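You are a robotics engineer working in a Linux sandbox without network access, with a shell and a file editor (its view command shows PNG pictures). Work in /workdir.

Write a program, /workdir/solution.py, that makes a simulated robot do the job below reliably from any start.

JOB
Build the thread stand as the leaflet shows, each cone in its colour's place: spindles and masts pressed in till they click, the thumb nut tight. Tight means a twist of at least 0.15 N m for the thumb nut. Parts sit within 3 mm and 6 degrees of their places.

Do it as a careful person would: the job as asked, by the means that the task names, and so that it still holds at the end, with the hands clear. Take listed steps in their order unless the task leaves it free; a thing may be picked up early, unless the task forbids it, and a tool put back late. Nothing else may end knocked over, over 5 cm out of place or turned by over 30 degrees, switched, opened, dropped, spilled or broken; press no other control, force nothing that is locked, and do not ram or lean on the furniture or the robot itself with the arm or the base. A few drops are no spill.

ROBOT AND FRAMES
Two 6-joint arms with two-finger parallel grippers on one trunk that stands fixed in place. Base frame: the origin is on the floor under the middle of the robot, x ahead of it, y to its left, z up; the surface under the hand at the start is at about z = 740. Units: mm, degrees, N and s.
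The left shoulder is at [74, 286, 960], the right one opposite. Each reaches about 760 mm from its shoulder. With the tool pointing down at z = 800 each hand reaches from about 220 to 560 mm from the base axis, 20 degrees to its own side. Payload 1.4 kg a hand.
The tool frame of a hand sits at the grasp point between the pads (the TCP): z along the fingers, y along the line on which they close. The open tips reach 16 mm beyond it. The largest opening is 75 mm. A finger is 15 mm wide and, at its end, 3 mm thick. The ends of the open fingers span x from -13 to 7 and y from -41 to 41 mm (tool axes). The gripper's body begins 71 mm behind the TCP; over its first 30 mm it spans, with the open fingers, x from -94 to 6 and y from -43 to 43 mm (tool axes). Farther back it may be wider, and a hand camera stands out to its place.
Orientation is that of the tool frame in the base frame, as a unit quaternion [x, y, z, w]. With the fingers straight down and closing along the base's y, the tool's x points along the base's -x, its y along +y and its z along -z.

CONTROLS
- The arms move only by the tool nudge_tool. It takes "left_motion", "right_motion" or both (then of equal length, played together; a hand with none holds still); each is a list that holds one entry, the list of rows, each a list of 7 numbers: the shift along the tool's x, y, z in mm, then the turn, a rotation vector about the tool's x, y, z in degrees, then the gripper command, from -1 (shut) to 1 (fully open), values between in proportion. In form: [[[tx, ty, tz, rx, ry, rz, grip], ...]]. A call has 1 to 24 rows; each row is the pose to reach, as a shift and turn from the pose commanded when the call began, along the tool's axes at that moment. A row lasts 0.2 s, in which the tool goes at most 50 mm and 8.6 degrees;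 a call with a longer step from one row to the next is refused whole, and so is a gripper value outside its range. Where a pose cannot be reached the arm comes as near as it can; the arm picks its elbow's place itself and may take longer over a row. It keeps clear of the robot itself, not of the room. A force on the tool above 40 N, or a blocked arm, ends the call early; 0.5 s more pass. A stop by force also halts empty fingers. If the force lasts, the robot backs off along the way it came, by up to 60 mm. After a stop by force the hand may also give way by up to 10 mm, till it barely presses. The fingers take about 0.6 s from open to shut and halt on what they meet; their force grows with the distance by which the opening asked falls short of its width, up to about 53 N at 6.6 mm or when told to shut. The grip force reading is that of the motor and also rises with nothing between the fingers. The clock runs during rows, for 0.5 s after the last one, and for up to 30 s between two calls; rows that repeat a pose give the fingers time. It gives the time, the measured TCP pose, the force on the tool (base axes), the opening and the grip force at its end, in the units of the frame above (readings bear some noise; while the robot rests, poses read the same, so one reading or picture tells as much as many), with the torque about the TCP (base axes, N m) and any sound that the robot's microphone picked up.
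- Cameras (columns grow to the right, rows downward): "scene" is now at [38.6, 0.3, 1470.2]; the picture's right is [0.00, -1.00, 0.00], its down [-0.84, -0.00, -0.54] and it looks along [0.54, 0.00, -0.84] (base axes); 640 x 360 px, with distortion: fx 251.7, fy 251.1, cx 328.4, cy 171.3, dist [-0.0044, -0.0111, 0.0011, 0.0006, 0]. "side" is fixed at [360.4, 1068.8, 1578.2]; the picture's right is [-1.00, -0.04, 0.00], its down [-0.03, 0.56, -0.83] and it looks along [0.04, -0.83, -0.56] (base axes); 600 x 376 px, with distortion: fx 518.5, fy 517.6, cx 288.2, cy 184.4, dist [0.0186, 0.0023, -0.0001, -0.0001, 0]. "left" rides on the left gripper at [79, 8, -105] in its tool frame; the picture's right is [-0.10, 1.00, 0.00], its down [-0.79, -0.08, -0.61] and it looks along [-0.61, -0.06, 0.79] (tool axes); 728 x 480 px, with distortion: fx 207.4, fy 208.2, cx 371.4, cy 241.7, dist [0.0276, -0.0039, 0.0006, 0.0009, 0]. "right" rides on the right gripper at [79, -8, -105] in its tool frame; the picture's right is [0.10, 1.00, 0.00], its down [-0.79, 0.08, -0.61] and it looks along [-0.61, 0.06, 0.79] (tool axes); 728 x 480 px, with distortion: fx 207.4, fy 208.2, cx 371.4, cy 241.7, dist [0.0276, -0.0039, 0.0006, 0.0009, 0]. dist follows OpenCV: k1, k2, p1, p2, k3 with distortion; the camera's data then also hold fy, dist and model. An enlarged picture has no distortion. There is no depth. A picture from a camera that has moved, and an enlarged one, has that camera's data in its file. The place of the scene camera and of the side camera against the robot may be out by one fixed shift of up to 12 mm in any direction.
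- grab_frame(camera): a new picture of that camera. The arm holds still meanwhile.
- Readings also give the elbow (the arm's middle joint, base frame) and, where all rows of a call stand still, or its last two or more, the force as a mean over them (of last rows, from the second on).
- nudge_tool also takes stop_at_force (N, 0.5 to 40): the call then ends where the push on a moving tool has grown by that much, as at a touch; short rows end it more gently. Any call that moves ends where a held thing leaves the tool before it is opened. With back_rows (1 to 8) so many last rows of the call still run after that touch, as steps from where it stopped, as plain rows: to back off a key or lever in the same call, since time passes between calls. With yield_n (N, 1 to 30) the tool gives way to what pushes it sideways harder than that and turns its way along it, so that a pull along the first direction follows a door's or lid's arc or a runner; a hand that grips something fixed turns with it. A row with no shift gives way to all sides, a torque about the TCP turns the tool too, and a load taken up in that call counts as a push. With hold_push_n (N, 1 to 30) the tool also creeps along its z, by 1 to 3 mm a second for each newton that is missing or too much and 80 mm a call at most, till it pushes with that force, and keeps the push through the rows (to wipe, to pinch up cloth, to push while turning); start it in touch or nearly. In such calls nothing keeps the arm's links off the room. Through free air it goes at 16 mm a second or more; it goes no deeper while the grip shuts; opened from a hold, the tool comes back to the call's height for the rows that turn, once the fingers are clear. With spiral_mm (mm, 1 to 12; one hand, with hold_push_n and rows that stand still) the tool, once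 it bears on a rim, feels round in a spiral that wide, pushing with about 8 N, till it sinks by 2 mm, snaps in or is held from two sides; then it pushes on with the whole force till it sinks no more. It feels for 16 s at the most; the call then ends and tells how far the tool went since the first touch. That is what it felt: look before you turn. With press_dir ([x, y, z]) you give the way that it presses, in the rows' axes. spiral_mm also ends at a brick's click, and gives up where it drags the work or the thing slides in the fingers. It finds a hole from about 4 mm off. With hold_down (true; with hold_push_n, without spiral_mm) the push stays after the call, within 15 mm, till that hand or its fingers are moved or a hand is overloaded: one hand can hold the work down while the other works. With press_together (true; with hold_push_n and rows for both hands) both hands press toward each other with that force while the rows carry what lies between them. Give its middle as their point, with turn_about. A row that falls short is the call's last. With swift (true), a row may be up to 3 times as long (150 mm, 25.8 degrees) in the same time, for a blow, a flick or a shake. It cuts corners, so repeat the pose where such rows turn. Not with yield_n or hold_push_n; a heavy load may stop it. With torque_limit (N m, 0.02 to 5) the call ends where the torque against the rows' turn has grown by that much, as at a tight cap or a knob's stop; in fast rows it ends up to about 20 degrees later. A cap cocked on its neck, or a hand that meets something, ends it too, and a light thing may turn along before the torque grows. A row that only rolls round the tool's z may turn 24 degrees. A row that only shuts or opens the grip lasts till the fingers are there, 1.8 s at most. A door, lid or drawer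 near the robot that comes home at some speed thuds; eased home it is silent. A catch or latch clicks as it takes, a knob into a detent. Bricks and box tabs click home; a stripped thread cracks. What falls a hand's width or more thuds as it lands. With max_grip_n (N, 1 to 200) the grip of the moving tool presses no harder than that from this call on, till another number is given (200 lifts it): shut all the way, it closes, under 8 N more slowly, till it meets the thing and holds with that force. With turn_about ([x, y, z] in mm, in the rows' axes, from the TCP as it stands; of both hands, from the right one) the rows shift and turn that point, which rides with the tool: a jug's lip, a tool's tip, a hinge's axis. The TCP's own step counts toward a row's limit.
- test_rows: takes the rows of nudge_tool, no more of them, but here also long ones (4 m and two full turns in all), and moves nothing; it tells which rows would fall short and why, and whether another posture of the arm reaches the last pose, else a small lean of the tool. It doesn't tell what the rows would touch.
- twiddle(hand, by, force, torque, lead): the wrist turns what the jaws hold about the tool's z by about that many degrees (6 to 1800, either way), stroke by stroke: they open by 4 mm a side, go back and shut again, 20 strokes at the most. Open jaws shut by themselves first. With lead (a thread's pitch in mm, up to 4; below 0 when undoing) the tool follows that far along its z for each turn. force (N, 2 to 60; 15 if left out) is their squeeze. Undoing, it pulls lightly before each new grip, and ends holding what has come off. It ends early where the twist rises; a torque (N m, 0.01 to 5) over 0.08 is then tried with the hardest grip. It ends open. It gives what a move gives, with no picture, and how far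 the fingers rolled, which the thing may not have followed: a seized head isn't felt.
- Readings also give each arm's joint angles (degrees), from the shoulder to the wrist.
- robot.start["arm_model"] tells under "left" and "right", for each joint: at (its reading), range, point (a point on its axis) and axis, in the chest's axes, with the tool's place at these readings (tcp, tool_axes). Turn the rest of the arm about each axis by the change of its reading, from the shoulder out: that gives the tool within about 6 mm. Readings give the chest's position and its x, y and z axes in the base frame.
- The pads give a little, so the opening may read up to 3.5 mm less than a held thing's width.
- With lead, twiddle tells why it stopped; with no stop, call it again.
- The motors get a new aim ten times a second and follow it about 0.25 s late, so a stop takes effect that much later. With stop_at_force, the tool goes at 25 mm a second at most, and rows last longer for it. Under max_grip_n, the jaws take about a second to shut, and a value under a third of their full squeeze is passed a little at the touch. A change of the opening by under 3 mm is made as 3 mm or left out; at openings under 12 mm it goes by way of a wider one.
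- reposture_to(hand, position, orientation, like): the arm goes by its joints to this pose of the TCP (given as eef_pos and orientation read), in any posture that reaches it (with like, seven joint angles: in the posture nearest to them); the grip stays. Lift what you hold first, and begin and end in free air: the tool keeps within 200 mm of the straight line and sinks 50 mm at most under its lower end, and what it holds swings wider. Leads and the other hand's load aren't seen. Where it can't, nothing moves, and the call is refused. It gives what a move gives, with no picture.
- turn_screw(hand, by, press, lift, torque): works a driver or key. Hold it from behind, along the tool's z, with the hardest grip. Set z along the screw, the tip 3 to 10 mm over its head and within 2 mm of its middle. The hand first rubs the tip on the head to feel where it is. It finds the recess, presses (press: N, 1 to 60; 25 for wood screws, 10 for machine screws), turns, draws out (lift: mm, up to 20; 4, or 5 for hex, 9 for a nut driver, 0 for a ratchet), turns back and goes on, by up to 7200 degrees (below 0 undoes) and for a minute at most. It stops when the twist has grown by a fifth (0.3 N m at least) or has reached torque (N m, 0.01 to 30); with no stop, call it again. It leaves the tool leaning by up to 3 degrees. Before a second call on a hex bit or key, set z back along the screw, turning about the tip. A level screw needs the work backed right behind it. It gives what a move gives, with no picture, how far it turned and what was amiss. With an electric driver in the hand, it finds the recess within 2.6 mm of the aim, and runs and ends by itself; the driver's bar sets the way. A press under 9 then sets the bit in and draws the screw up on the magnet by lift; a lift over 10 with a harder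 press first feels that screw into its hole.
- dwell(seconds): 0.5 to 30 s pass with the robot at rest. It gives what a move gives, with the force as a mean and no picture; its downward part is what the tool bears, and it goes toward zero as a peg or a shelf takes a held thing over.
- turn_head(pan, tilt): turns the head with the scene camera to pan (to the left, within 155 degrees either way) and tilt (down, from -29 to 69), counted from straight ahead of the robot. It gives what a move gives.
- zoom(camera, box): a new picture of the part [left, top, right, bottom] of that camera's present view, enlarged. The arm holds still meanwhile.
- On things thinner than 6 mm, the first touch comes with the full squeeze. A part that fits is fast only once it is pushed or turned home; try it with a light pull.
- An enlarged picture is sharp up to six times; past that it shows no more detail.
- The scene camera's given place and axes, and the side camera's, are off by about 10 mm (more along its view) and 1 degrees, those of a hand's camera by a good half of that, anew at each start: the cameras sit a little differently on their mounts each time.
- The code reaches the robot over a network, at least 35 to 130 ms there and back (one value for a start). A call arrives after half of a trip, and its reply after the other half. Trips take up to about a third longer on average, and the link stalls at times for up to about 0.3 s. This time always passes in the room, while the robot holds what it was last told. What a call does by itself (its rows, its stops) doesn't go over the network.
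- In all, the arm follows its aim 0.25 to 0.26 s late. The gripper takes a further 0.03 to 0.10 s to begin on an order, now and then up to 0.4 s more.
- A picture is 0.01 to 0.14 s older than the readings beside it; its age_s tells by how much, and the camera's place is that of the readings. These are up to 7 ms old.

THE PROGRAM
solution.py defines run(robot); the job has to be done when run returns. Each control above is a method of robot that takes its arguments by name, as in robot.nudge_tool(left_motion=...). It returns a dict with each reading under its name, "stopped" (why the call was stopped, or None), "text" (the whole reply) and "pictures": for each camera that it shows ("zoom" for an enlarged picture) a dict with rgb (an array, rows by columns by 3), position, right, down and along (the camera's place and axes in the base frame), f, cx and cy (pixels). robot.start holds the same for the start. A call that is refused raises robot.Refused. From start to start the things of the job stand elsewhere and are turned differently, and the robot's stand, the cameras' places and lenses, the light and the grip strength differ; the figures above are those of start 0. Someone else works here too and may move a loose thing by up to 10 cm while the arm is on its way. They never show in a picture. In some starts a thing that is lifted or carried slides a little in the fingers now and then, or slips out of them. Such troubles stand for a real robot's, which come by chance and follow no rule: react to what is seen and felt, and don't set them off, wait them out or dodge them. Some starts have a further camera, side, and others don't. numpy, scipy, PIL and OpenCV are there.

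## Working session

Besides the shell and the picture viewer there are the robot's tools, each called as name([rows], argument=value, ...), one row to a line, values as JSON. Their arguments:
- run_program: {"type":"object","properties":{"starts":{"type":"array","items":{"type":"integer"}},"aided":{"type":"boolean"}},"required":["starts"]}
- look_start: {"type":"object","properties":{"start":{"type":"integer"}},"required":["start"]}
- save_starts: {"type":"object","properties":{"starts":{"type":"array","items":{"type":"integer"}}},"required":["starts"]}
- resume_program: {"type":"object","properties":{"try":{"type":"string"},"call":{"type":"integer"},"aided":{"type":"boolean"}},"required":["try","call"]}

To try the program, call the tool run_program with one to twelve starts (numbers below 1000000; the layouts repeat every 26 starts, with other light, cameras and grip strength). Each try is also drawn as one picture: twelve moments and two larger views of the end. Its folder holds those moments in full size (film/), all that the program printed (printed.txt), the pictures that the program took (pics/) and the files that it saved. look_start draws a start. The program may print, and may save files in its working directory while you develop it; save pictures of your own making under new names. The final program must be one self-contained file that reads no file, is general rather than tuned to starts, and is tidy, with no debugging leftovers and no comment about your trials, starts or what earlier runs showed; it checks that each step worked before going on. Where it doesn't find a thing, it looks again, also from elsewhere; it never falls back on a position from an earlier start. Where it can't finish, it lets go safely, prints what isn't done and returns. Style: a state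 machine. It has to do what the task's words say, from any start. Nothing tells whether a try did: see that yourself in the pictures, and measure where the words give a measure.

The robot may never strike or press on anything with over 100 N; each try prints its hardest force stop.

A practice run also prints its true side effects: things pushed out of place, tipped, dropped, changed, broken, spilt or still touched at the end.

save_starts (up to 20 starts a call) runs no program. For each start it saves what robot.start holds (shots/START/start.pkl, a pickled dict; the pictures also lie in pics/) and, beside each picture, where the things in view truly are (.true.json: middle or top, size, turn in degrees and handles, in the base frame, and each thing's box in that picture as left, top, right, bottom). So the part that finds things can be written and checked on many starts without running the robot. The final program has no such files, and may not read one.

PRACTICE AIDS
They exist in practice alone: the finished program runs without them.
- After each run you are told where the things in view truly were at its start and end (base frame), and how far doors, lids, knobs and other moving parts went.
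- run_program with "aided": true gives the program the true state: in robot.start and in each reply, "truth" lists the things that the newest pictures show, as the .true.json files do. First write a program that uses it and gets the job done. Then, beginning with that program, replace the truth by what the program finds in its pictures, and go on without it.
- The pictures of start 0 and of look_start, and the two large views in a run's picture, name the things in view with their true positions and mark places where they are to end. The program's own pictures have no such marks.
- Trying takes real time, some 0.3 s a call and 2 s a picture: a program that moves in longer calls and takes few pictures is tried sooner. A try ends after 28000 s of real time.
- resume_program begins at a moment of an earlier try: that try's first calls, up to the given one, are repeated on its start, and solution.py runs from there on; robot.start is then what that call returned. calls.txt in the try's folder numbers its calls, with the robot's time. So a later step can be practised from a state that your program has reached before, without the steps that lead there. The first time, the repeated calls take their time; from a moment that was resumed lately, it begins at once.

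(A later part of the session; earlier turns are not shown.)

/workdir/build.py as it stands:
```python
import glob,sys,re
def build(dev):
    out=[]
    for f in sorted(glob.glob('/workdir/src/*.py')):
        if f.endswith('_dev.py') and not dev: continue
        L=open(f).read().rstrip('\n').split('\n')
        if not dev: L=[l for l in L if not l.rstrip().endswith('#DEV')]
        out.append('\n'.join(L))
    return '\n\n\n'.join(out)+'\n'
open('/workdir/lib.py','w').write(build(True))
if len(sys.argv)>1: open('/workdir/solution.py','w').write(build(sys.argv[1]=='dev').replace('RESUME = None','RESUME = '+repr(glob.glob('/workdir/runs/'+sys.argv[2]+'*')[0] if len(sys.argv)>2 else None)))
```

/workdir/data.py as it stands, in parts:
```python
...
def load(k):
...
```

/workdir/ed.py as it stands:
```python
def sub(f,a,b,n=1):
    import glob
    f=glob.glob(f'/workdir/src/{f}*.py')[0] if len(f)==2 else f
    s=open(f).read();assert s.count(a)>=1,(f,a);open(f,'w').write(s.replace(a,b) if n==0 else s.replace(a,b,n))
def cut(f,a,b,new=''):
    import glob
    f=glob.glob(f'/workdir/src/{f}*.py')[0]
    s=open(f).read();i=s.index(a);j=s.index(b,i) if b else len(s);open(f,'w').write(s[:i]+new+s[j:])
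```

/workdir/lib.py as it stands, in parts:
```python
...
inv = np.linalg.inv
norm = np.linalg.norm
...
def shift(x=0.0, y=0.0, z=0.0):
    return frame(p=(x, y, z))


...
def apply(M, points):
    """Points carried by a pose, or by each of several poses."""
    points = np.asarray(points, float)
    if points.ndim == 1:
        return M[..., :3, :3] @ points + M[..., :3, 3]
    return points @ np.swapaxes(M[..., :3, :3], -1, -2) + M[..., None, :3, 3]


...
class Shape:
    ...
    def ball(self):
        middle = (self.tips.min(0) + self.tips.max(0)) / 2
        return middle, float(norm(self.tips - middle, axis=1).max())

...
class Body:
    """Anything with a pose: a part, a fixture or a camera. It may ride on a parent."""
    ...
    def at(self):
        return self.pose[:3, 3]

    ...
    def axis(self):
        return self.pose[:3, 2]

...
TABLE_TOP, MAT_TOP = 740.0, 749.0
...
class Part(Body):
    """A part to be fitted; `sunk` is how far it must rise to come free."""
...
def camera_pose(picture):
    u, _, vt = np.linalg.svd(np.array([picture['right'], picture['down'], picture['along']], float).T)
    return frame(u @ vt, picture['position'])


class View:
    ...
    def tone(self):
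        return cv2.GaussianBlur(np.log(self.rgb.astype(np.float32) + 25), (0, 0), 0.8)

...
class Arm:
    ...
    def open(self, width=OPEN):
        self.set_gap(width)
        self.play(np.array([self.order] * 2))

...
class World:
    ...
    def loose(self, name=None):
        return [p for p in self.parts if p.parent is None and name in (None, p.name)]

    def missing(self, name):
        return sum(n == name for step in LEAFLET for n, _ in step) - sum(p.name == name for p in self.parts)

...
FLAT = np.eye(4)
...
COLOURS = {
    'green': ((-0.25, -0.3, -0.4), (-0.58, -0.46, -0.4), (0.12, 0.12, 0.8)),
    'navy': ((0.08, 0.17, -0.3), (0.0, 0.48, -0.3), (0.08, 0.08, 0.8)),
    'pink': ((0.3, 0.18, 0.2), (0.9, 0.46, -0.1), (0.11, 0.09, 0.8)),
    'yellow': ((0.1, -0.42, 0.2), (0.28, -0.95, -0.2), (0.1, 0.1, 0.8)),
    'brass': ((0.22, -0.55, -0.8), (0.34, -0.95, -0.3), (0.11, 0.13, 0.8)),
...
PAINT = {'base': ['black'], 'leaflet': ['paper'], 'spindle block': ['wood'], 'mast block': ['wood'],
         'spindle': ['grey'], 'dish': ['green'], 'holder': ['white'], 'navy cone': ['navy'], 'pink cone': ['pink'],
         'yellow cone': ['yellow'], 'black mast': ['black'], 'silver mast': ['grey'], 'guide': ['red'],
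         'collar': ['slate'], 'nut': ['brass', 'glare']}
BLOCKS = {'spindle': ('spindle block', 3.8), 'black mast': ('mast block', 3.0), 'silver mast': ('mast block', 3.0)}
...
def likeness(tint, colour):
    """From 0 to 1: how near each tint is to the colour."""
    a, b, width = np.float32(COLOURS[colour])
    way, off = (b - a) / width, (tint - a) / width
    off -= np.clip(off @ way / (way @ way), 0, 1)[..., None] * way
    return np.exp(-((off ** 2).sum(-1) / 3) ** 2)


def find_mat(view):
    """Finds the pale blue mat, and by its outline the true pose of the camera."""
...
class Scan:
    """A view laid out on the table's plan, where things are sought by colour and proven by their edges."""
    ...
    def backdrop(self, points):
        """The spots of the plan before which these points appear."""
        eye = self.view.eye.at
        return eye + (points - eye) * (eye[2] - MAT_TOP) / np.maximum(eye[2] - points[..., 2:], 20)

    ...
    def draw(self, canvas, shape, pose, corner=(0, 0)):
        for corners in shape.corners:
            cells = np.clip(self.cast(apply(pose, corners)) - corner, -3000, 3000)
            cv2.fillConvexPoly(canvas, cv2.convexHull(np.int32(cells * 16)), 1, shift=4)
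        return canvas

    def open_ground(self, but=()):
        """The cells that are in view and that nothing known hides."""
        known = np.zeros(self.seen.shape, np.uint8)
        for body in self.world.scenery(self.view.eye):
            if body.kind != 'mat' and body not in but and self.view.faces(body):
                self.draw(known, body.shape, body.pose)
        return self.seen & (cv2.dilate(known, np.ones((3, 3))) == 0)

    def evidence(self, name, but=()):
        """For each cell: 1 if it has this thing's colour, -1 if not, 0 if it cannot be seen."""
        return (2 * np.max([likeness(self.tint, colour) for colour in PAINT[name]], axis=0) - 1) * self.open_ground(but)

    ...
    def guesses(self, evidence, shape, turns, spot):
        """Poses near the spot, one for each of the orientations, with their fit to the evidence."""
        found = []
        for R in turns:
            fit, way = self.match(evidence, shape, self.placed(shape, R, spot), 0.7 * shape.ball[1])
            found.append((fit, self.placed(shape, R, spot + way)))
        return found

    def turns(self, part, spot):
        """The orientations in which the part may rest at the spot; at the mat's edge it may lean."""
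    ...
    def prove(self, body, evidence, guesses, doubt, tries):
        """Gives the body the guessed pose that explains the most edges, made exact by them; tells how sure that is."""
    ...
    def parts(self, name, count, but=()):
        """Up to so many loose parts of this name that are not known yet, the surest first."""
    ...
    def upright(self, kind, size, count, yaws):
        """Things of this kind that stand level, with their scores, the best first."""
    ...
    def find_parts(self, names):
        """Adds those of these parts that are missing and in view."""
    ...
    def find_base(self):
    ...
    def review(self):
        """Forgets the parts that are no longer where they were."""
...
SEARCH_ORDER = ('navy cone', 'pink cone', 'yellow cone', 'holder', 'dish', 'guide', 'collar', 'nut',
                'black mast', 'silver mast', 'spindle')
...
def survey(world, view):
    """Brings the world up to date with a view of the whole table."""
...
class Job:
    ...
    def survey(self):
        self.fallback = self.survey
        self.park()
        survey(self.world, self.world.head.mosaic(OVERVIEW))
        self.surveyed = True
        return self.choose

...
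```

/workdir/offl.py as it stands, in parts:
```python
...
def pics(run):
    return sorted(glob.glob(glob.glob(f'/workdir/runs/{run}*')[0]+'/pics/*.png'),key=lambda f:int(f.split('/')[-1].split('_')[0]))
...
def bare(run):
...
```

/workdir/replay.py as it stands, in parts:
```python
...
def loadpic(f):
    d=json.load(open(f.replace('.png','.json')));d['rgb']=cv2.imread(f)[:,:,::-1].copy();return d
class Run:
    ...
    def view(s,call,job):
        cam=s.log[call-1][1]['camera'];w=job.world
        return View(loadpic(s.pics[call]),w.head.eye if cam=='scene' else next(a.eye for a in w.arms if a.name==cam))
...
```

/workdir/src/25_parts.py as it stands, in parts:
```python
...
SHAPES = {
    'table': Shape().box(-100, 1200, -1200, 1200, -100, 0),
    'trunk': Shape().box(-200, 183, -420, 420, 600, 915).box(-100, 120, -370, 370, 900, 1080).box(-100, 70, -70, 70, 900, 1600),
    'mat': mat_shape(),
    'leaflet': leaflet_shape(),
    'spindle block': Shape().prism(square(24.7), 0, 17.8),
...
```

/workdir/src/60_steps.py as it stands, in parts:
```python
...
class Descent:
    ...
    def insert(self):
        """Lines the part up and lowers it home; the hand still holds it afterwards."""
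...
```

View /workdir/tmp/v.png

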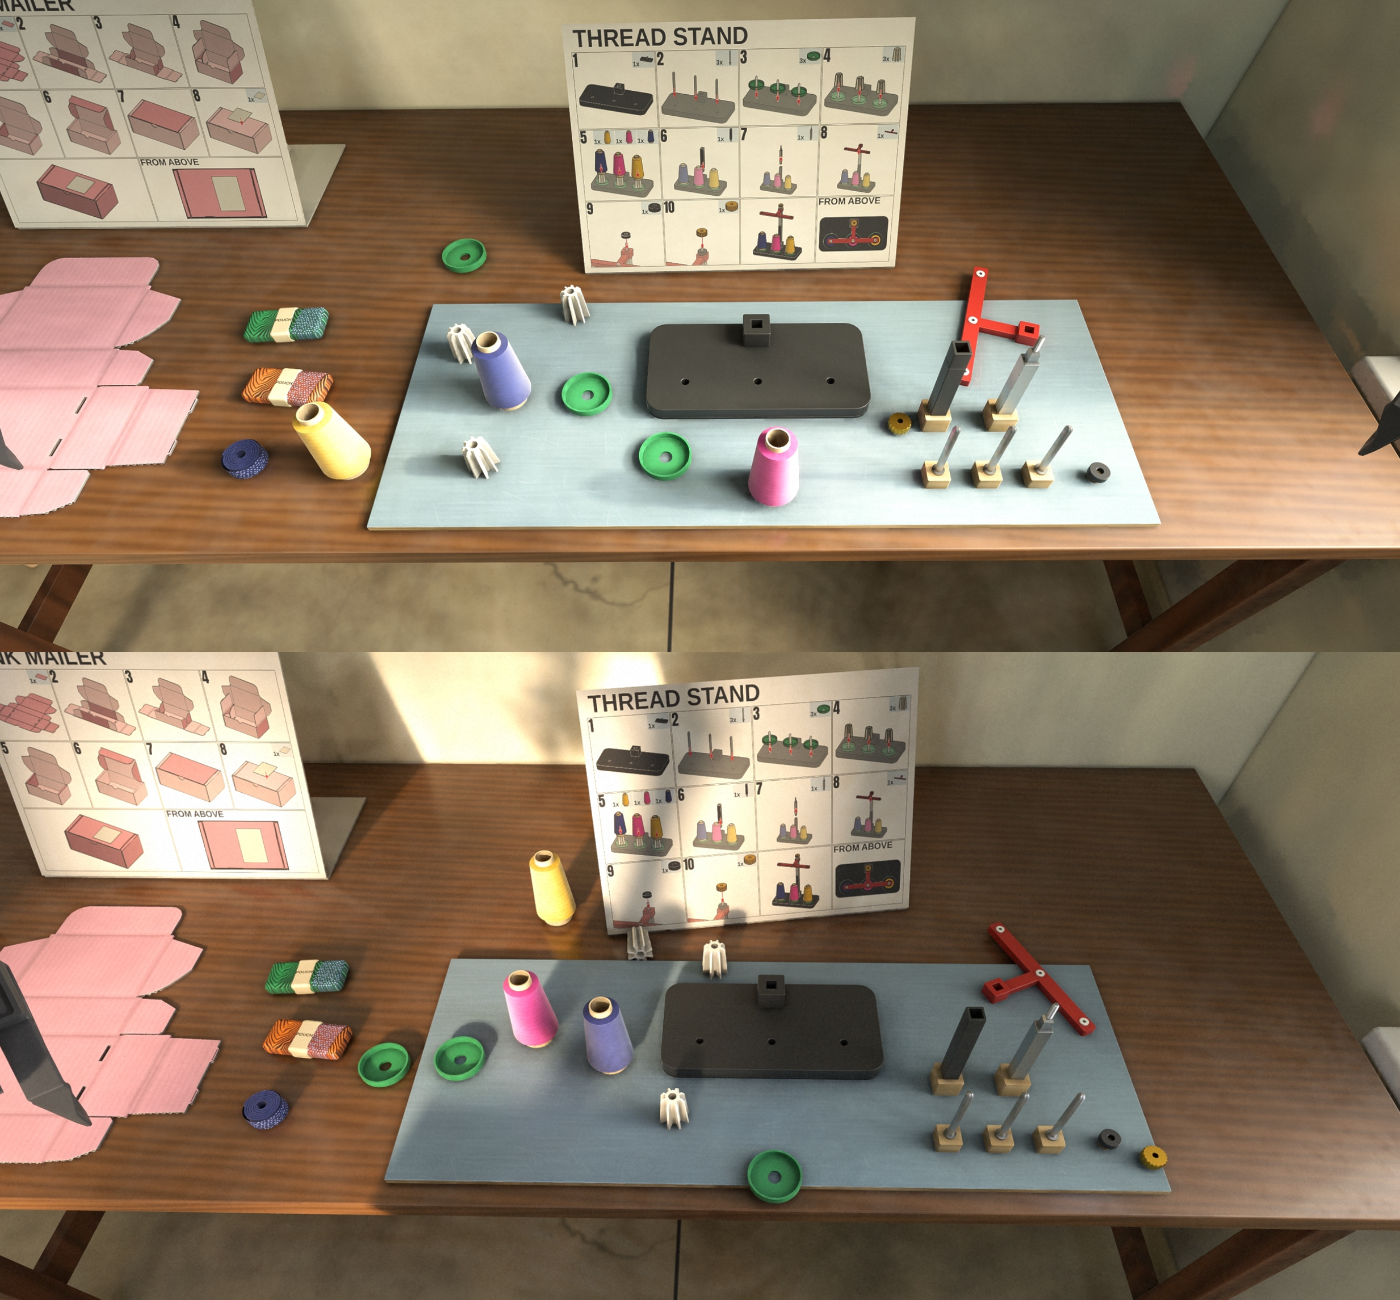

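```bash
cd /workdir && nproc && ls runs | wc -l && ls runs | sed 's/_start.*//' | sort | uniq -c | tr '\n' ' ' ; ls shots | tr '\n' ' '; cat > tmp/d2.py <<'EOF'
import sys;sys.path.insert(0,'/workdir')
from offl import *
lib.dev_survey=lambda *a:None;lib.dev_fit=lambda *a:None
for run,name,spots in (('044_start253','spindle block',[(444,-342),(444,-286),(444,-231)]),('044_start249','holder',[(680,5),(461,49)])):
    w,v=bare(run);s=Scan(w,v);s.find_base()
    for p in spots:
        b=Body(name,shift(*p,MAT_TOP));m=s.draw(np.zeros(s.seen.shape,np.uint8),b.shape,b.pose);m=cv2.erode(m,np.ones((3,3)))>0
        print(run,p,np.percentile(s.tint[m],(10,50,90),axis=0).T.round(2).tolist(),s.evidence(name)[m].mean())
        ring=(cv2.dilate(np.uint8(m),np.ones((25,25)))-cv2.dilate(np.uint8(m),np.ones((11,11))))>0
        print('   ring',np.median(s.tint[ring],axis=0))
EOF
python3 tmp/d2.py; cat src/60_steps.py | sed -n 1,140p
```

```text
2
158
      1 003       1 004       1 005       1 006       1 007       3 008       1 009       1 010       1 011       1 012       1 013       1 014       1 015       1 016       1 017       1 018       1 019       1 020       1 021       1 022       2 023       2 024      12 025       2 026       6 027       1 028       6 029      12 030      12 031      12 032      12 033      12 034       1 035       1 036       1 037       1 038      12 039      12 040       3 041       1 042       1 043      12 044 0 1 10 11 12 13 14 15 16 17 18 19 2 20 21 22 23 24 25 26 27 28 29 3 30 31 32 33 34 35 36 37 38 39 4 5 6 7 8 9 044_start253 (444, -342) [[0.07, 0.16, 0.22], [-0.29, -0.2, -0.06], [-0.8, -0.09, 0.24]] -0.036142506
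   ring [0.02 0.01 0.23]
044_start253 (444, -286) [[0.08, 0.17, 0.22], [-0.29, -0.24, -0.11], [-0.81, -0.11, 0.19]] 0.2566125
   ring [0.01 0.01 0.21]
044_start253 (444, -231) [[0.08, 0.17, 0.27], [-0.29, -0.22, -0.12], [-0.69, -0.1, 0.19]] 0.14026926
   ring [0.01 0.01 0.2 ]
044_start249 (680, 5) [[0.09, 0.16, 0.19], [-0.18, -0.16, -0.08], [-0.23, 0.44, 0.67]] -0.35939538
   ring [ 0.27 -0.21 -0.32]
044_start249 (461, 49) [[0.08, 0.13, 0.18], [-0.17, -0.12, -0.06], [0.04, 0.52, 0.7]] 0.078606255
   ring [-0.02  0.04  0.08]
# ---------------------------------------------------------------- handling

class Lost(Setback):
    """A part is not where it was thought to be."""

    def __init__(self, part, why='is not where it was last seen'):
        super().__init__(f'the {part.name} {why}')
        self.part = part


EASY_REACH = 597.0
FLEX, RAKE_HEIGHT = 0.4, 4.5
RESTING = (spread((4, 4, 2.5), (3, 3, 4)), spread((9, 9, 4), (7, 7, 10)))
SEATED = (spread((1.2, 1.2, 3), (2, 2, 1.5)), spread((2, 2, 12), (4, 4, 5)))


def nearest_tool(part, pose, grip, like):
    """The tool's pose with this grip on the part at this pose, spun as its symmetry allows to be most like another."""
    kind = KINDS[part.kind]
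    tools = pose @ (spin(np.arange(360.0)) if kind.round else kind.spins) @ grip
    return tools[np.argmax((tools[:, :3, :3] * like[:3, :3]).sum((1, 2)))]


def clasp(arm):
    """Sets the load squarely between the fingers; returns the doubts that remain, as it may slide and pivot there."""
    part, tool = arm.load, arm.tool.pose
    ideal = nearest_tool(part, part.pose, arm.hold, tool)
    slid = inv(tool) @ ideal
    kept = frame(about(1, rotvec(slid[:3, :3])[1]), slid[:3, 3] * (1, 0, 1))
    part.pose = tool @ kept @ inv(ideal) @ part.pose
    R, rock = tool[:3, :3], 2.0 if KINDS[part.kind].round else 0.4
    G = np.block([[R, np.cross(R.T, part.at - tool[:3, 3]).T * np.pi / 180], [0 * R, R]])
    spun = np.r_[0, 0, 0, part.axis] * 4 * (part.kind == 'holder')
    return [G @ spread((slide, 0.7, slide), (rock, pivot, rock)) @ G.T + np.outer(spun, spun)
            for slide, pivot in ((2, 3), (6, 10))]


def measure(world, views, part, doubts):
    """Corrects a part's pose by the views and tells whether they show it.

    It is sought close to where it is expected, then more widely, and a held part also lower down, where it may have slid.
    """
    close, wide = doubts
    slides = (10, 20) if any(arm.load is part for arm in world.arms) else ()
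    before, found = part.local, []
    for slide, stages in [(0, [close]), (0, [wide, close])] + [(slide, [close]) for slide in slides]:
        part.local = before
        part.pose = moved(part.pose, -EZ * slide)
        for doubt in stages:
            world.gauge(views, part, doubt, 0.0)
        support, count = world.fit(views, [part], {part: close}).support()
        found.append((count * (support - (0.41 if found else 0.35)), support * (count >= 12), part.local))
    _, support, pose = max(found, key=by_score)
    say('measured', part.kind, [round(f[1], 2) for f in found], int(np.argmax([f[0] for f in found])))  #DEV
    part.local = pose  #DEV
    dev_fit(part.kind, world.fit(views, [part], {part: close}))  #DEV
    part.local = pose if support >= 0.5 else before
    return support >= 0.5


def sight(world, part, arms, points, doubts):
    """Pictures of the points by these arms correct the cameras' poses and the part's."""
    views = [arm.camera.closeup(points, 25) for arm in arms]
    dev_sight(world, part, arms, doubts)  #DEV
    if not world.locate(views):
        world.locate([arm.camera.whole() for arm in arms] + views, tries=4)
    return measure(world, views, part, doubts)


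def come_near(world, reach):
    """Takes the open hand to where its approach begins."""
    reach.arm.set_gap(reach.gap)
    world.approach(reach.arm, moved(reach.tool, reach.standoff))


def close_on(body, reach):
    """Brings the open hand round a body that has just been sighted, and grips it."""
    arm = reach.arm
    tool = nearest_tool(body, body.pose, reach.grip, reach.tool)
    off = change(reach.tool, tool)
    say('grip', body.kind, desc(reach), 'shift', off)  #DEV
    if norm(off[:3]) > 10 or norm(off[3:]) > 10:
        raise Setback(f'the {body.kind} lies otherwise than planned for')
    arm.way_out = moved(tool, reach.standoff)
    near = moved(tool, reach.standoff * 0.6)
    arm.missed.append(reach.tool)
    arm.follow(np.vstack([arm.line(near), arm.line(tool, near)]), 14.0)
    arm.settle(tool, within=1.3, tries=3)
    if norm(arm.miss(tool, arm.tool.at)) > 9:
        arm.relax()
        raise Setback(f'something keeps the hand from the {body.kind}')
    arm.shut(KINDS[body.kind].force)
    say('gap', arm.gap, 'miss', change(tool, arm.tool.pose))  #DEV
    if not -5 < arm.gap - reach.width < 4.5:
        arm.open(reach.gap)
        raise Setback(f'the grip on the {body.kind} missed')
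    arm.missed.clear()


def take(world, move):
    """Looks at the part from close by, grips it and lifts it."""
    part, arm = move.part, move.taking.arm
    come_near(world, move.taking)
    if not sight(world, part, [arm], part.corners, RESTING):
        raise Lost(part)
    close_on(part, move.taking)
    part.attach(arm.eye)
    part.sunk, arm.load, arm.hold = 0.0, part, move.taking.grip
    arm.way_out = moved(arm.tool.pose, move.source.rise)
    arm.withdraw()


class Descent:
    """The way of a held part straight down to its place (a Body)."""

    def __init__(self, world, place, reach):
        self.world, self.place, self.reach = world, place, reach
        self.arm, self.part = reach.arm, reach.arm.load
        self.kind = KINDS[self.part.kind]

    @property
    def height(self):
        return self.part.at[2] - self.place.at[2]

    def tool_at(self, height):
        grip = inv(self.part.pose) @ self.arm.tool.pose
        return nearest_tool(self.part, moved(self.place.pose, EZ * height), grip, self.reach.tool)

    def hover(self, height):
        """Carries the part to this height over its place; where there is room, it comes from above."""
        world, arm = self.world, self.arm
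        above = self.tool_at(height + 15)
        q = arm.model.solve(above)
        if norm(change(arm.tool.pose, above)[:2]) > 10 and slack(q) > 3 and world.room_at(arm, q)[0] > 5:
            world.approach(arm, above)
        world.approach(arm, self.tool_at(height))

    def line_up(self):
        """Lines the part up by sight, just over the hole or the pin that it goes on."""
        world, arm, kind, part = self.world, self.arm, self.kind, self.part
```

```bash
cd /workdir && cp -r src tmp/src_v3 && python3 - <<'EOF'
from ed import sub
sub('57','''CELL = 2.0
''','''LEEWAYS = (1.0, 1.6, 3.0)
CELL = 2.0
''')
sub('57','''def likeness(tint, colour):
    """From 0 to 1: how near each tint is to the colour."""
    a, b, width = np.float32(COLOURS[colour])
''','''def likeness(tint, colour, leeway):
    """From 0 to 1: how near each tint is to the colour, which is taken so many times as wide."""
    a, b, width = np.float32(COLOURS[colour]) * np.float32([[1], [1], [leeway]])
''')
sub('57','''    def evidence(self, name, but=()):
        """For each cell: 1 if it has this thing's colour, -1 if not, 0 if it cannot be seen."""
        return (2 * np.max([likeness(self.tint, colour) for colour in PAINT[name]], axis=0) - 1) * self.open_ground(but)
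''','''    def salience(self, radius):
        """From 0 to 1: how much each cell differs from the ground round a thing of this radius."""
        coarse = np.uint8(np.clip(self.tone - 3, 0, 3) * 85)
        ground = cv2.medianBlur(coarse, min(int(2 * radius / CELL), 120) * 2 + 1) / np.float32(85) + 3
        return np.clip(norm((self.tone - ground) @ MIXING / np.float32([0.1, 0.1, 0.3]), axis=2) - 0.3, 0, 1)

    def evidence(self, name, leeway, but=()):
        """For each cell: 1 if it has this thing's colour, -1 if not, 0 if it cannot be seen.

        Leeway allows for sunbeams and deep shade; the thing must then stand out from the ground.
        """
        alike = np.max([likeness(self.tint, colour, leeway) for colour in PAINT[name]], axis=0)
        if leeway > 1:
            alike *= self.salience(SHAPES[name.split()[-1] if name not in SHAPES else name].ball[1])
        return (2 * alike - 1) * self.open_ground(but)
''')
sub('57','''        mixing = np.float32([[1, 0, 1 / 3], [-1, -1, 1 / 3], [0, 1, 1 / 3]])
        self.tint = (self.tone - np.median(self.tone[bare], axis=0)) @ mixing
''','''        self.tint = (self.tone - np.median(self.tone[bare], axis=0)) @ MIXING
''')
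sub('57','''LEEWAYS = (1.0''','''MIXING = np.float32([[1, 0, 1 / 3], [-1, -1, 1 / 3], [0, 1, 1 / 3]])
LEEWAYS = (1.0''')
sub('57','''    def parts(self, name, count, but=()):
        """Up to so many loose parts of this name that are not known yet, the surest first."""
        evidence, found = self.evidence(name, but), []
''','''    def parts(self, name, count, leeway, but=()):
        """Up to so many loose parts of this name that are not known yet, the surest first."""
        evidence, found = self.evidence(name, leeway, but), []
''')
sub('57','''            if score > max([0.65] + [twin[0] for twin in twins]):''','''            if score > max([0.65 if leeway == 1 else 0.8] + [twin[0] for twin in twins]):''')
sub('57','''    def upright(self, kind, size, count, yaws):
        """Things of this kind that stand level, with their scores, the best first."""
        evidence, found = self.evidence(kind), []
''','''    def upright(self, kind, size, count, yaws, leeway):
        """Things of this kind that stand level, with their scores, the best first."""
        evidence, found = self.evidence(kind, leeway), []
''')
sub('57','''    def find_stock(self):
        """Adds the missing spindles and masts that stand in blocks, and these blocks."""
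        world, found = self.world, []
        for kind in dict.fromkeys(stand for name, (stand, _) in BLOCKS.items() if world.missing(name)):
            blocks = [block for _, block in self.upright(kind, 16, 9, np.arange(-45, 45, 15))]
''','''    def find_stock(self, names, leeway):
        """Adds the missing spindles and masts that stand in blocks, and these blocks."""
        world, found = self.world, []
        for kind in dict.fromkeys(BLOCKS[name][0] for name in names if name in BLOCKS and world.missing(name)):
            blocks = [block for _, block in self.upright(kind, 16, 9, np.arange(-45, 45, 15), leeway)]
''')
sub('57','''    def find_parts(self, names):
        """Adds those of these parts that are missing and in view."""
        world = self.world
        for name in names:
            if world.missing(name):
                world.parts += self.parts(name, world.missing(name))
            if world.missing(name) and PAINT[name] != PAINT['base']:
                world.parts += self.parts(name, world.missing(name), but=[world.base])
        for collar in world.loose('collar'):
''','''    def find_parts(self, names):
        """Adds those of these parts that are missing and in view."""
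        world = self.world
        for leeway in LEEWAYS:
            self.find_stock(names, leeway)
        for leeway, name in itertools.product(LEEWAYS, names):
            if world.missing(name):
                world.parts += self.parts(name, world.missing(name), leeway)
            if world.missing(name) and PAINT[name] != PAINT['base']:
                world.parts += self.parts(name, world.missing(name), leeway, but=[world.base])
        for collar in world.loose('collar'):
''')
sub('57','''            found = [body.pose for score, body in self.upright('base', 70, 3, np.arange(0, 360, 10)) if score > 0.7]
            base.pose = found[0] if found else before
''','''            found = self.first('base', 70, np.arange(0, 360, 10), 0.7)
            base.pose = found.pose if found else before
''')
sub('57','''    def find_stock(self, names''','''    def first(self, kind, size, yaws, least):
        """The one thing of this kind, or None."""
        found = (entry for leeway in LEEWAYS for entry in self.upright(kind, size, 3, yaws, leeway))
        return next((body for score, body in found if score > least), None)

    def find_stock(self, names''')
sub('58','''        world.leaflet = next((body for _, body in scan.upright('leaflet', 120, 2, np.arange(-40, 41, 4))), None)
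    scan.review()
    scan.find_stock()
''','''        world.leaflet = scan.first('leaflet', 120, np.arange(-40, 41, 4), 0.0)
    scan.review()
''')
EOF
grep -n "SHAPES" src/2*.py | head; grep -n "class Part" -A22 src/25_parts.py; grep -n "class Body" -A12 src/2*.py | head -30
```

```text
src/20_shape.py:146:        self.shape = shape or SHAPES.get(kind)
src/25_parts.py:111:SHAPES = {
136:class Part(Body):
137-    """A part to be fitted; `sunk` is how far it must rise to come free."""
138-
139-    def __init__(self, name, pose, sunk=0.0, parent=None):
140-        super().__init__('cone' if name.endswith('cone') else name, pose, parent)
141-        self.name = name
142-        self.sunk = sunk
143-        self.seat = None
144-        self.onward = []
145-
146-    @property
147-    def corners(self):
148-        return apply(self.pose, self.shape.beads)
149-
150-
151-class Seat(Part):
152-    """The place of a part in the stand, and the leaflet's step that fills it."""
153-
154-    def __init__(self, step, name, place, base):
155-        super().__init__(name, shift(*place), parent=base)
156-        self.step = step
src/20_shape.py:139:class Body:
src/20_shape.py-140-    """Anything with a pose: a part, a fixture or a camera. It may ride on a parent."""
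src/20_shape.py-141-
src/20_shape.py-142-    def __init__(self, kind, pose, parent=None, shape=None):
src/20_shape.py-143-        self.kind = kind
src/20_shape.py-144-        self.parent = parent
src/20_shape.py-145-        self.local = pose
src/20_shape.py-146-        self.shape = shape or SHAPES.get(kind)
src/20_shape.py-147-
src/20_shape.py-148-    @property
src/20_shape.py-149-    def pose(self):
src/20_shape.py-150-        return self.parent.pose @ self.local if self.parent else self.local
src/20_shape.py-151-
```

```bash
cd /workdir && python3 - <<'EOF'
from ed import sub
sub('57',"self.salience(SHAPES[name.split()[-1] if name not in SHAPES else name].ball[1])","self.salience(Part(name, FLAT).shape.ball[1])")
EOF
python3 build.py && cat > tmp/d3.py <<'EOF'
import sys,time;sys.path.insert(0,'/workdir')
import cv2;cv2.setNumThreads(1)
from offl import *
import offl
lib.dev_survey=lambda *a:None;lib.dev_fit=lambda *a:None
def relight(rgb,seed):
    g=np.random.default_rng(seed);h,w=rgb.shape[:2];y,x=np.mgrid[:h,:w].astype(np.float32)
    lg=g.uniform(-.35,.35)*(x-w*.55)/(w*.25)+g.uniform(-.15,.15)*(y-h*.6)/(h*.25);lg=np.clip(lg,-.5,.45)
    beam=np.zeros((h,w),np.float32)
    for _ in range(3):
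        a=g.uniform(0,np.pi);d=(x-g.uniform(.25,.85)*w)*np.cos(a)+(y-g.uniform(.45,.8)*h)*np.sin(a)
        beam=np.maximum(beam,np.clip((g.uniform(40,130)-np.abs(d))/25,0,1))
    k=g.choice([-.45,.45,.45])
    out=rgb*np.exp(lg[...,None]+beam[...,None]*k*np.float32([1.12,1,.8]))
    out=np.where(out>200,200+55*np.tanh((out-200)/55),out)
    return np.uint8(np.clip(out,0,255))
def go(run,seed=None,leeways=None):
    w,v=bare(run)
    if seed is not None:
        v.rgb=relight(v.rgb,seed);v.__dict__.pop('tone',None);cv2.imwrite(f'tmp/rl_{run}_{seed}.jpg',v.rgb[:,:,::-1])
        pic=loadpic([f for f in pics(run) if 'scene' in f][1]);w.head.eye.pose=camera_pose(pic)
        w.mat=find_mat(v)
    survey(w,v);return w,v
def table(w): return [(p.name,apply(inv(w.mat.pose),p.middle),p.axis[2]) for p in w.parts]
if __name__=='__main__':
  for run in sys.argv[2:]:
    t=time.time();ck=f'tmp/ref_{run}.pkl'
    if sys.argv[1]=='plain' or not os.path.exists(ck):
        w,v=go(run);ref=table(w);pickle.dump(ref,open(ck,'wb'))
        print(run,'missing',[n for n in SEARCH_ORDER if w.missing(n)],'odd',[(p.name,p.at.round().tolist(),round(p.axis[2],1)) for p in w.parts if p.axis[2]<.9 or p.name in BLOCKS and not p.sunk],'leaflet',bool(w.leaflet),round(time.time()-t),flush=True)
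    if sys.argv[1]!='plain':
        ref=pickle.load(open(ck,'rb'));t=time.time()
        try: w,v=go(run,int(sys.argv[1])+int(run[-3:]))
        except Setback as e: print(run,'RELIT FAIL',e,flush=True);continue
        T=table(w);same=lambda a,b:a[0]==b[0] and norm(a[1]-b[1])<12 and abs(a[2]-b[2])<.4
        print(run,'relit lost',[a[0] for a in ref if not any(same(a,b) for b in T)],'phantom',[(b[0],b[1].round().tolist(),round(b[2],1)) for b in T if not any(same(a,b) for a in ref)],'leaflet',bool(w.leaflet),round(time.time()-t),flush=True)
EOF
export OMP_NUM_THREADS=1 OPENBLAS_NUM_THREADS=1
(python3 tmp/d3.py 0 044_start253 044_start248 044_start256 044_start260 044_start261 044_start262 > tmp/a.txt 2>&1 &) ; python3 tmp/d3.py 0 044_start249 044_start264 044_start265 044_start266 044_start272 044_start298 > tmp/b.txt 2>&1; sleep 15; cat tmp/a.txt tmp/b.txt
```

```text
Still running in the background as job /tmp/bash_jobs.1000/71fa5bb05391 (pid 16998).
```

```bash
cd /workdir && cat tmp/a.txt tmp/b.txt; uptime
```

```text
044_start253 missing [] odd [] leaflet True 16
044_start253 relit lost ['holder', 'collar'] phantom [('collar', [134.0, 234.0, 11.0], np.float64(-0.0))] leaflet True 83
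044_start248 missing [] odd [('yellow cone', [734.0, 328.0, 768.0], np.float64(-0.1))] leaflet True 18
044_start248 relit lost [] phantom [] leaflet True 20
044_start256 missing [] odd [] leaflet True 11
044_start256 relit lost [] phantom [] leaflet True 17
044_start260 missing [] odd [('collar', [563.0, -98.0, 779.0], np.float64(-0.0))] leaflet True 18
044_start260 relit lost ['collar'] phantom [('collar', [-104.0, -366.0, 12.0], np.float64(1.0))] leaflet True 40
044_start261 missing [] odd [] leaflet True 11
044_start261 relit lost ['navy cone'] phantom [('navy cone', [146.0, 208.0, 52.0], np.float64(1.0))] leaflet True 14
044_start262 missing [] odd [] leaflet True 10
044_start262 relit lost [] phantom [] leaflet True 48
044_start249 missing [] odd [('holder', [699.0, 99.0, 762.0], np.float64(-0.1)), ('holder', [669.0, 2.0, 756.0], np.float64(0.9))] leaflet True 39
044_start249 relit lost ['holder', 'nut', 'holder'] phantom [('nut', [155.0, 71.0, 12.0], np.float64(0.0))] leaflet True 98
044_start264 missing [] odd [('yellow cone', [672.0, 348.0, 768.0], np.float64(-0.1))] leaflet True 11
044_start264 relit lost ['holder'] phantom [] leaflet True 82
044_start265 missing [] odd [('nut', [317.0, -419.0, 746.0], np.float64(0.7))] leaflet True 12
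044_start265 relit lost [] phantom [] leaflet True 10
044_start266 missing [] odd [('navy cone', [682.0, 390.0, 768.0], np.float64(-0.1)), ('nut', [333.0, -122.0, 752.0], np.float64(-0.0))] leaflet True 10
044_start266 relit lost [] phantom [] leaflet True 75
044_start272 missing [] odd [('holder', [664.0, 141.0, 757.0], np.float64(-0.1))] leaflet True 18
044_start272 relit lost ['holder'] phantom [] leaflet True 88
044_start298 missing [] odd [('holder', [661.0, 134.0, 757.0], np.float64(-0.1)), ('holder', [805.0, 605.0, 757.0], np.float64(-0.1))] leaflet True 23
044_start298 relit lost ['holder'] phantom [] leaflet True 103
 07:23:49 up 1 day,  7:12,  0 users,  load average: 0.80, 1.08, 0.75
```

```bash
cd /workdir && python3 - <<'EOF'
import cv2,numpy as np,glob
ims=[cv2.resize(cv2.imread(glob.glob(f'tmp/rl_044_start{s}_*.jpg')[0])[380:1000,500:2200],(1100,401)) for s in (272,264,298,253)]
cv2.imwrite('tmp/v.png',np.vstack(ims))
EOF
```

```text
(no output)
```

View /workdir/tmp/v.png

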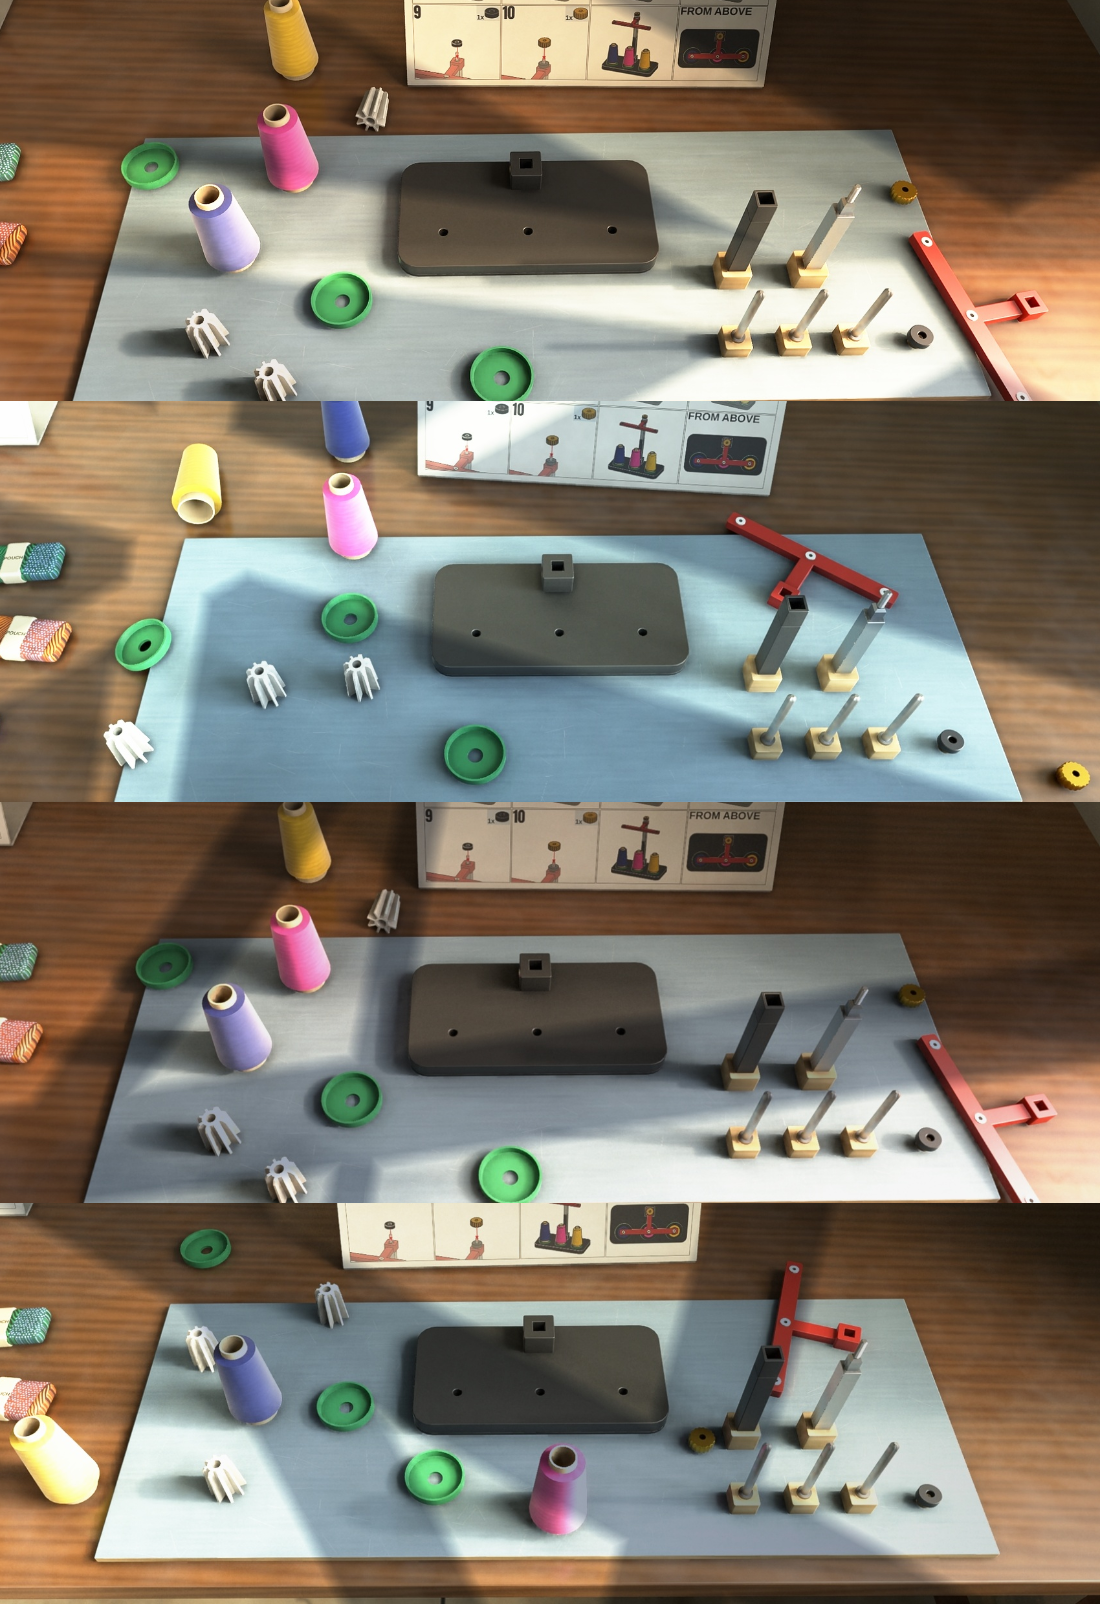

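```bash
cd /workdir && cat > tmp/d4.py <<'EOF'
import sys;sys.path.insert(0,'/workdir');sys.path.insert(0,'/workdir/tmp')
from d3 import *
def prep(run,seed):
    w,v=bare(run);v.rgb=relight(v.rgb,seed+int(run[-3:]));v.__dict__.pop('tone',None)
    s=Scan(w,v);s.find_base();w.leaflet=s.first('leaflet',120,np.arange(-40,41,4),0.0)
    s.find_stock(SEARCH_ORDER,1.0)
    for n in SEARCH_ORDER[:3]: w.parts+=s.parts(n,1,1.0)
    return w,v,s
if __name__=='__main__':
  ims=[]
  for run in sys.argv[1:]:
    w,v,s=prep(run,0);ref=pickle.load(open(f'tmp/ref_{run}.pkl','rb'))
    true=[apply(w.mat.pose,r[1]) for r in ref if r[0]=='holder'];print(run)
    row=[]
    for lw in LEEWAYS:
        e=s.evidence('holder',lw);sp=s.spots(e,16,30);row.append(np.uint8((e[20:300,190:700][::-1,::-1]+1)*127))
        for t in true:
            b=s.backdrop(t);d=norm(sp-b,axis=1);k=d.argmin();part=Part('holder',FLAT)
            g=s.guesses(e,part.shape,s.turns(part,sp[k]),sp[k]);sc=s.prove(part,e,g,s.doubt,26)
            print('  ',lw,t.round(),'rank',k,'d',round(d[k]),'fit',round(max(x[0] for x in g),2),'score',round(sc,2),part.axis[2].round(1))
    ims.append(np.hstack(row))
  cv2.imwrite(f'tmp/e_{sys.argv[1][-3:]}.png',np.vstack(ims))
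EOF
export OMP_NUM_THREADS=1 OPENBLAS_NUM_THREADS=1
(python3 tmp/d4.py 044_start272 044_start264 > tmp/a.txt 2>&1 &) ; python3 tmp/d4.py 044_start298 044_start253 > tmp/b.txt 2>&1; sleep 8; cat tmp/a.txt tmp/b.txt; python3 -c "
import cv2,numpy as np
cv2.imwrite('tmp/v.png',np.vstack([cv2.imread('tmp/e_272.png'),cv2.imread('tmp/e_298.png')]))"
```

```text
044_start272
   1.0 [395. 266. 772.] rank 11 d 9 fit -0.07 score 0.0 1.0
   1.0 [686. 138. 755.] rank 0 d 9 fit 0.51 score 0.92 -0.1
   1.0 [347. 195. 772.] rank 10 d 7 fit -0.0 score 0.0 1.0
   1.6 [395. 266. 772.] rank 11 d 8 fit 0.2 score 0.79 1.0
   1.6 [686. 138. 755.] rank 0 d 5 fit 0.7 score 1.0 -0.1
   1.6 [347. 195. 772.] rank 12 d 7 fit 0.22 score 0.44 1.0
   3.0 [395. 266. 772.] rank 12 d 8 fit 0.55 score 0.93 1.0
   3.0 [686. 138. 755.] rank 0 d 4 fit 0.73 score 0.99 -0.1
   3.0 [347. 195. 772.] rank 5 d 5 fit 0.52 score 0.93 1.0
044_start264
   1.0 [454. 141. 772.] rank 0 d 9 fit 0.58 score 0.98 1.0
   1.0 [383. 354. 772.] rank 11 d 29 fit 0.25 score 0.0 1.0
   1.0 [447. 234. 771.] rank 1 d 10 fit 0.59 score 0.99 1.0
   1.6 [454. 141. 772.] rank 0 d 7 fit 0.74 score 1.06 1.0
   1.6 [383. 354. 772.] rank 19 d 23 fit 0.26 score 0.0 1.0
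   1.6 [447. 234. 771.] rank 1 d 8 fit 0.76 score 1.06 1.0
   3.0 [454. 141. 772.] rank 0 d 5 fit 0.75 score 1.03 1.0
   3.0 [383. 354. 772.] rank 8 d 11 fit 0.56 score 0.73 1.0
   3.0 [447. 234. 771.] rank 1 d 3 fit 0.73 score 1.04 1.0
044_start298
   1.0 [683. 132. 755.] rank 0 d 13 fit 0.55 score 0.87 -0.1
   1.0 [345. 192. 772.] rank 8 d 11 fit 0.27 score 0.84 1.0
   1.0 [804. 627. 755.] rank 18 d 230 fit -0.27 score 0.0 1.0
   1.6 [683. 132. 755.] rank 0 d 7 fit 0.69 score 0.96 -0.1
   1.6 [345. 192. 772.] rank 3 d 9 fit 0.43 score 0.9 1.0
   1.6 [804. 627. 755.] rank 8 d 17 fit 0.49 score 0.63 -0.1
   3.0 [683. 132. 755.] rank 1 d 7 fit 0.72 score 0.97 -0.1
   3.0 [345. 192. 772.] rank 5 d 6 fit 0.58 score 0.94 1.0
   3.0 [804. 627. 755.] rank 6 d 18 fit 0.6 score 0.68 -0.1
044_start253
   1.0 [617. 318. 772.] rank 5 d 11 fit 0.45 score 0.86 1.0
   1.0 [682. 190. 772.] rank 14 d 15 fit 0.19 score 0.0 1.0
   1.0 [457. 266. 772.] rank 4 d 4 fit 0.53 score 0.78 1.0
   1.6 [617. 318. 772.] rank 0 d 8 fit 0.58 score 0.97 1.0
   1.6 [682. 190. 772.] rank 15 d 13 fit 0.51 score 0.9 1.0
   1.6 [457. 266. 772.] rank 16 d 13 fit 0.27 score 0.65 1.0
   3.0 [617. 318. 772.] rank 9 d 8 fit 0.55 score 0.89 1.0
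   3.0 [682. 190. 772.] rank 3 d 16 fit 0.69 score 0.97 1.0
   3.0 [457. 266. 772.] rank 7 d 27 fit 0.45 score 0.0 1.0
```

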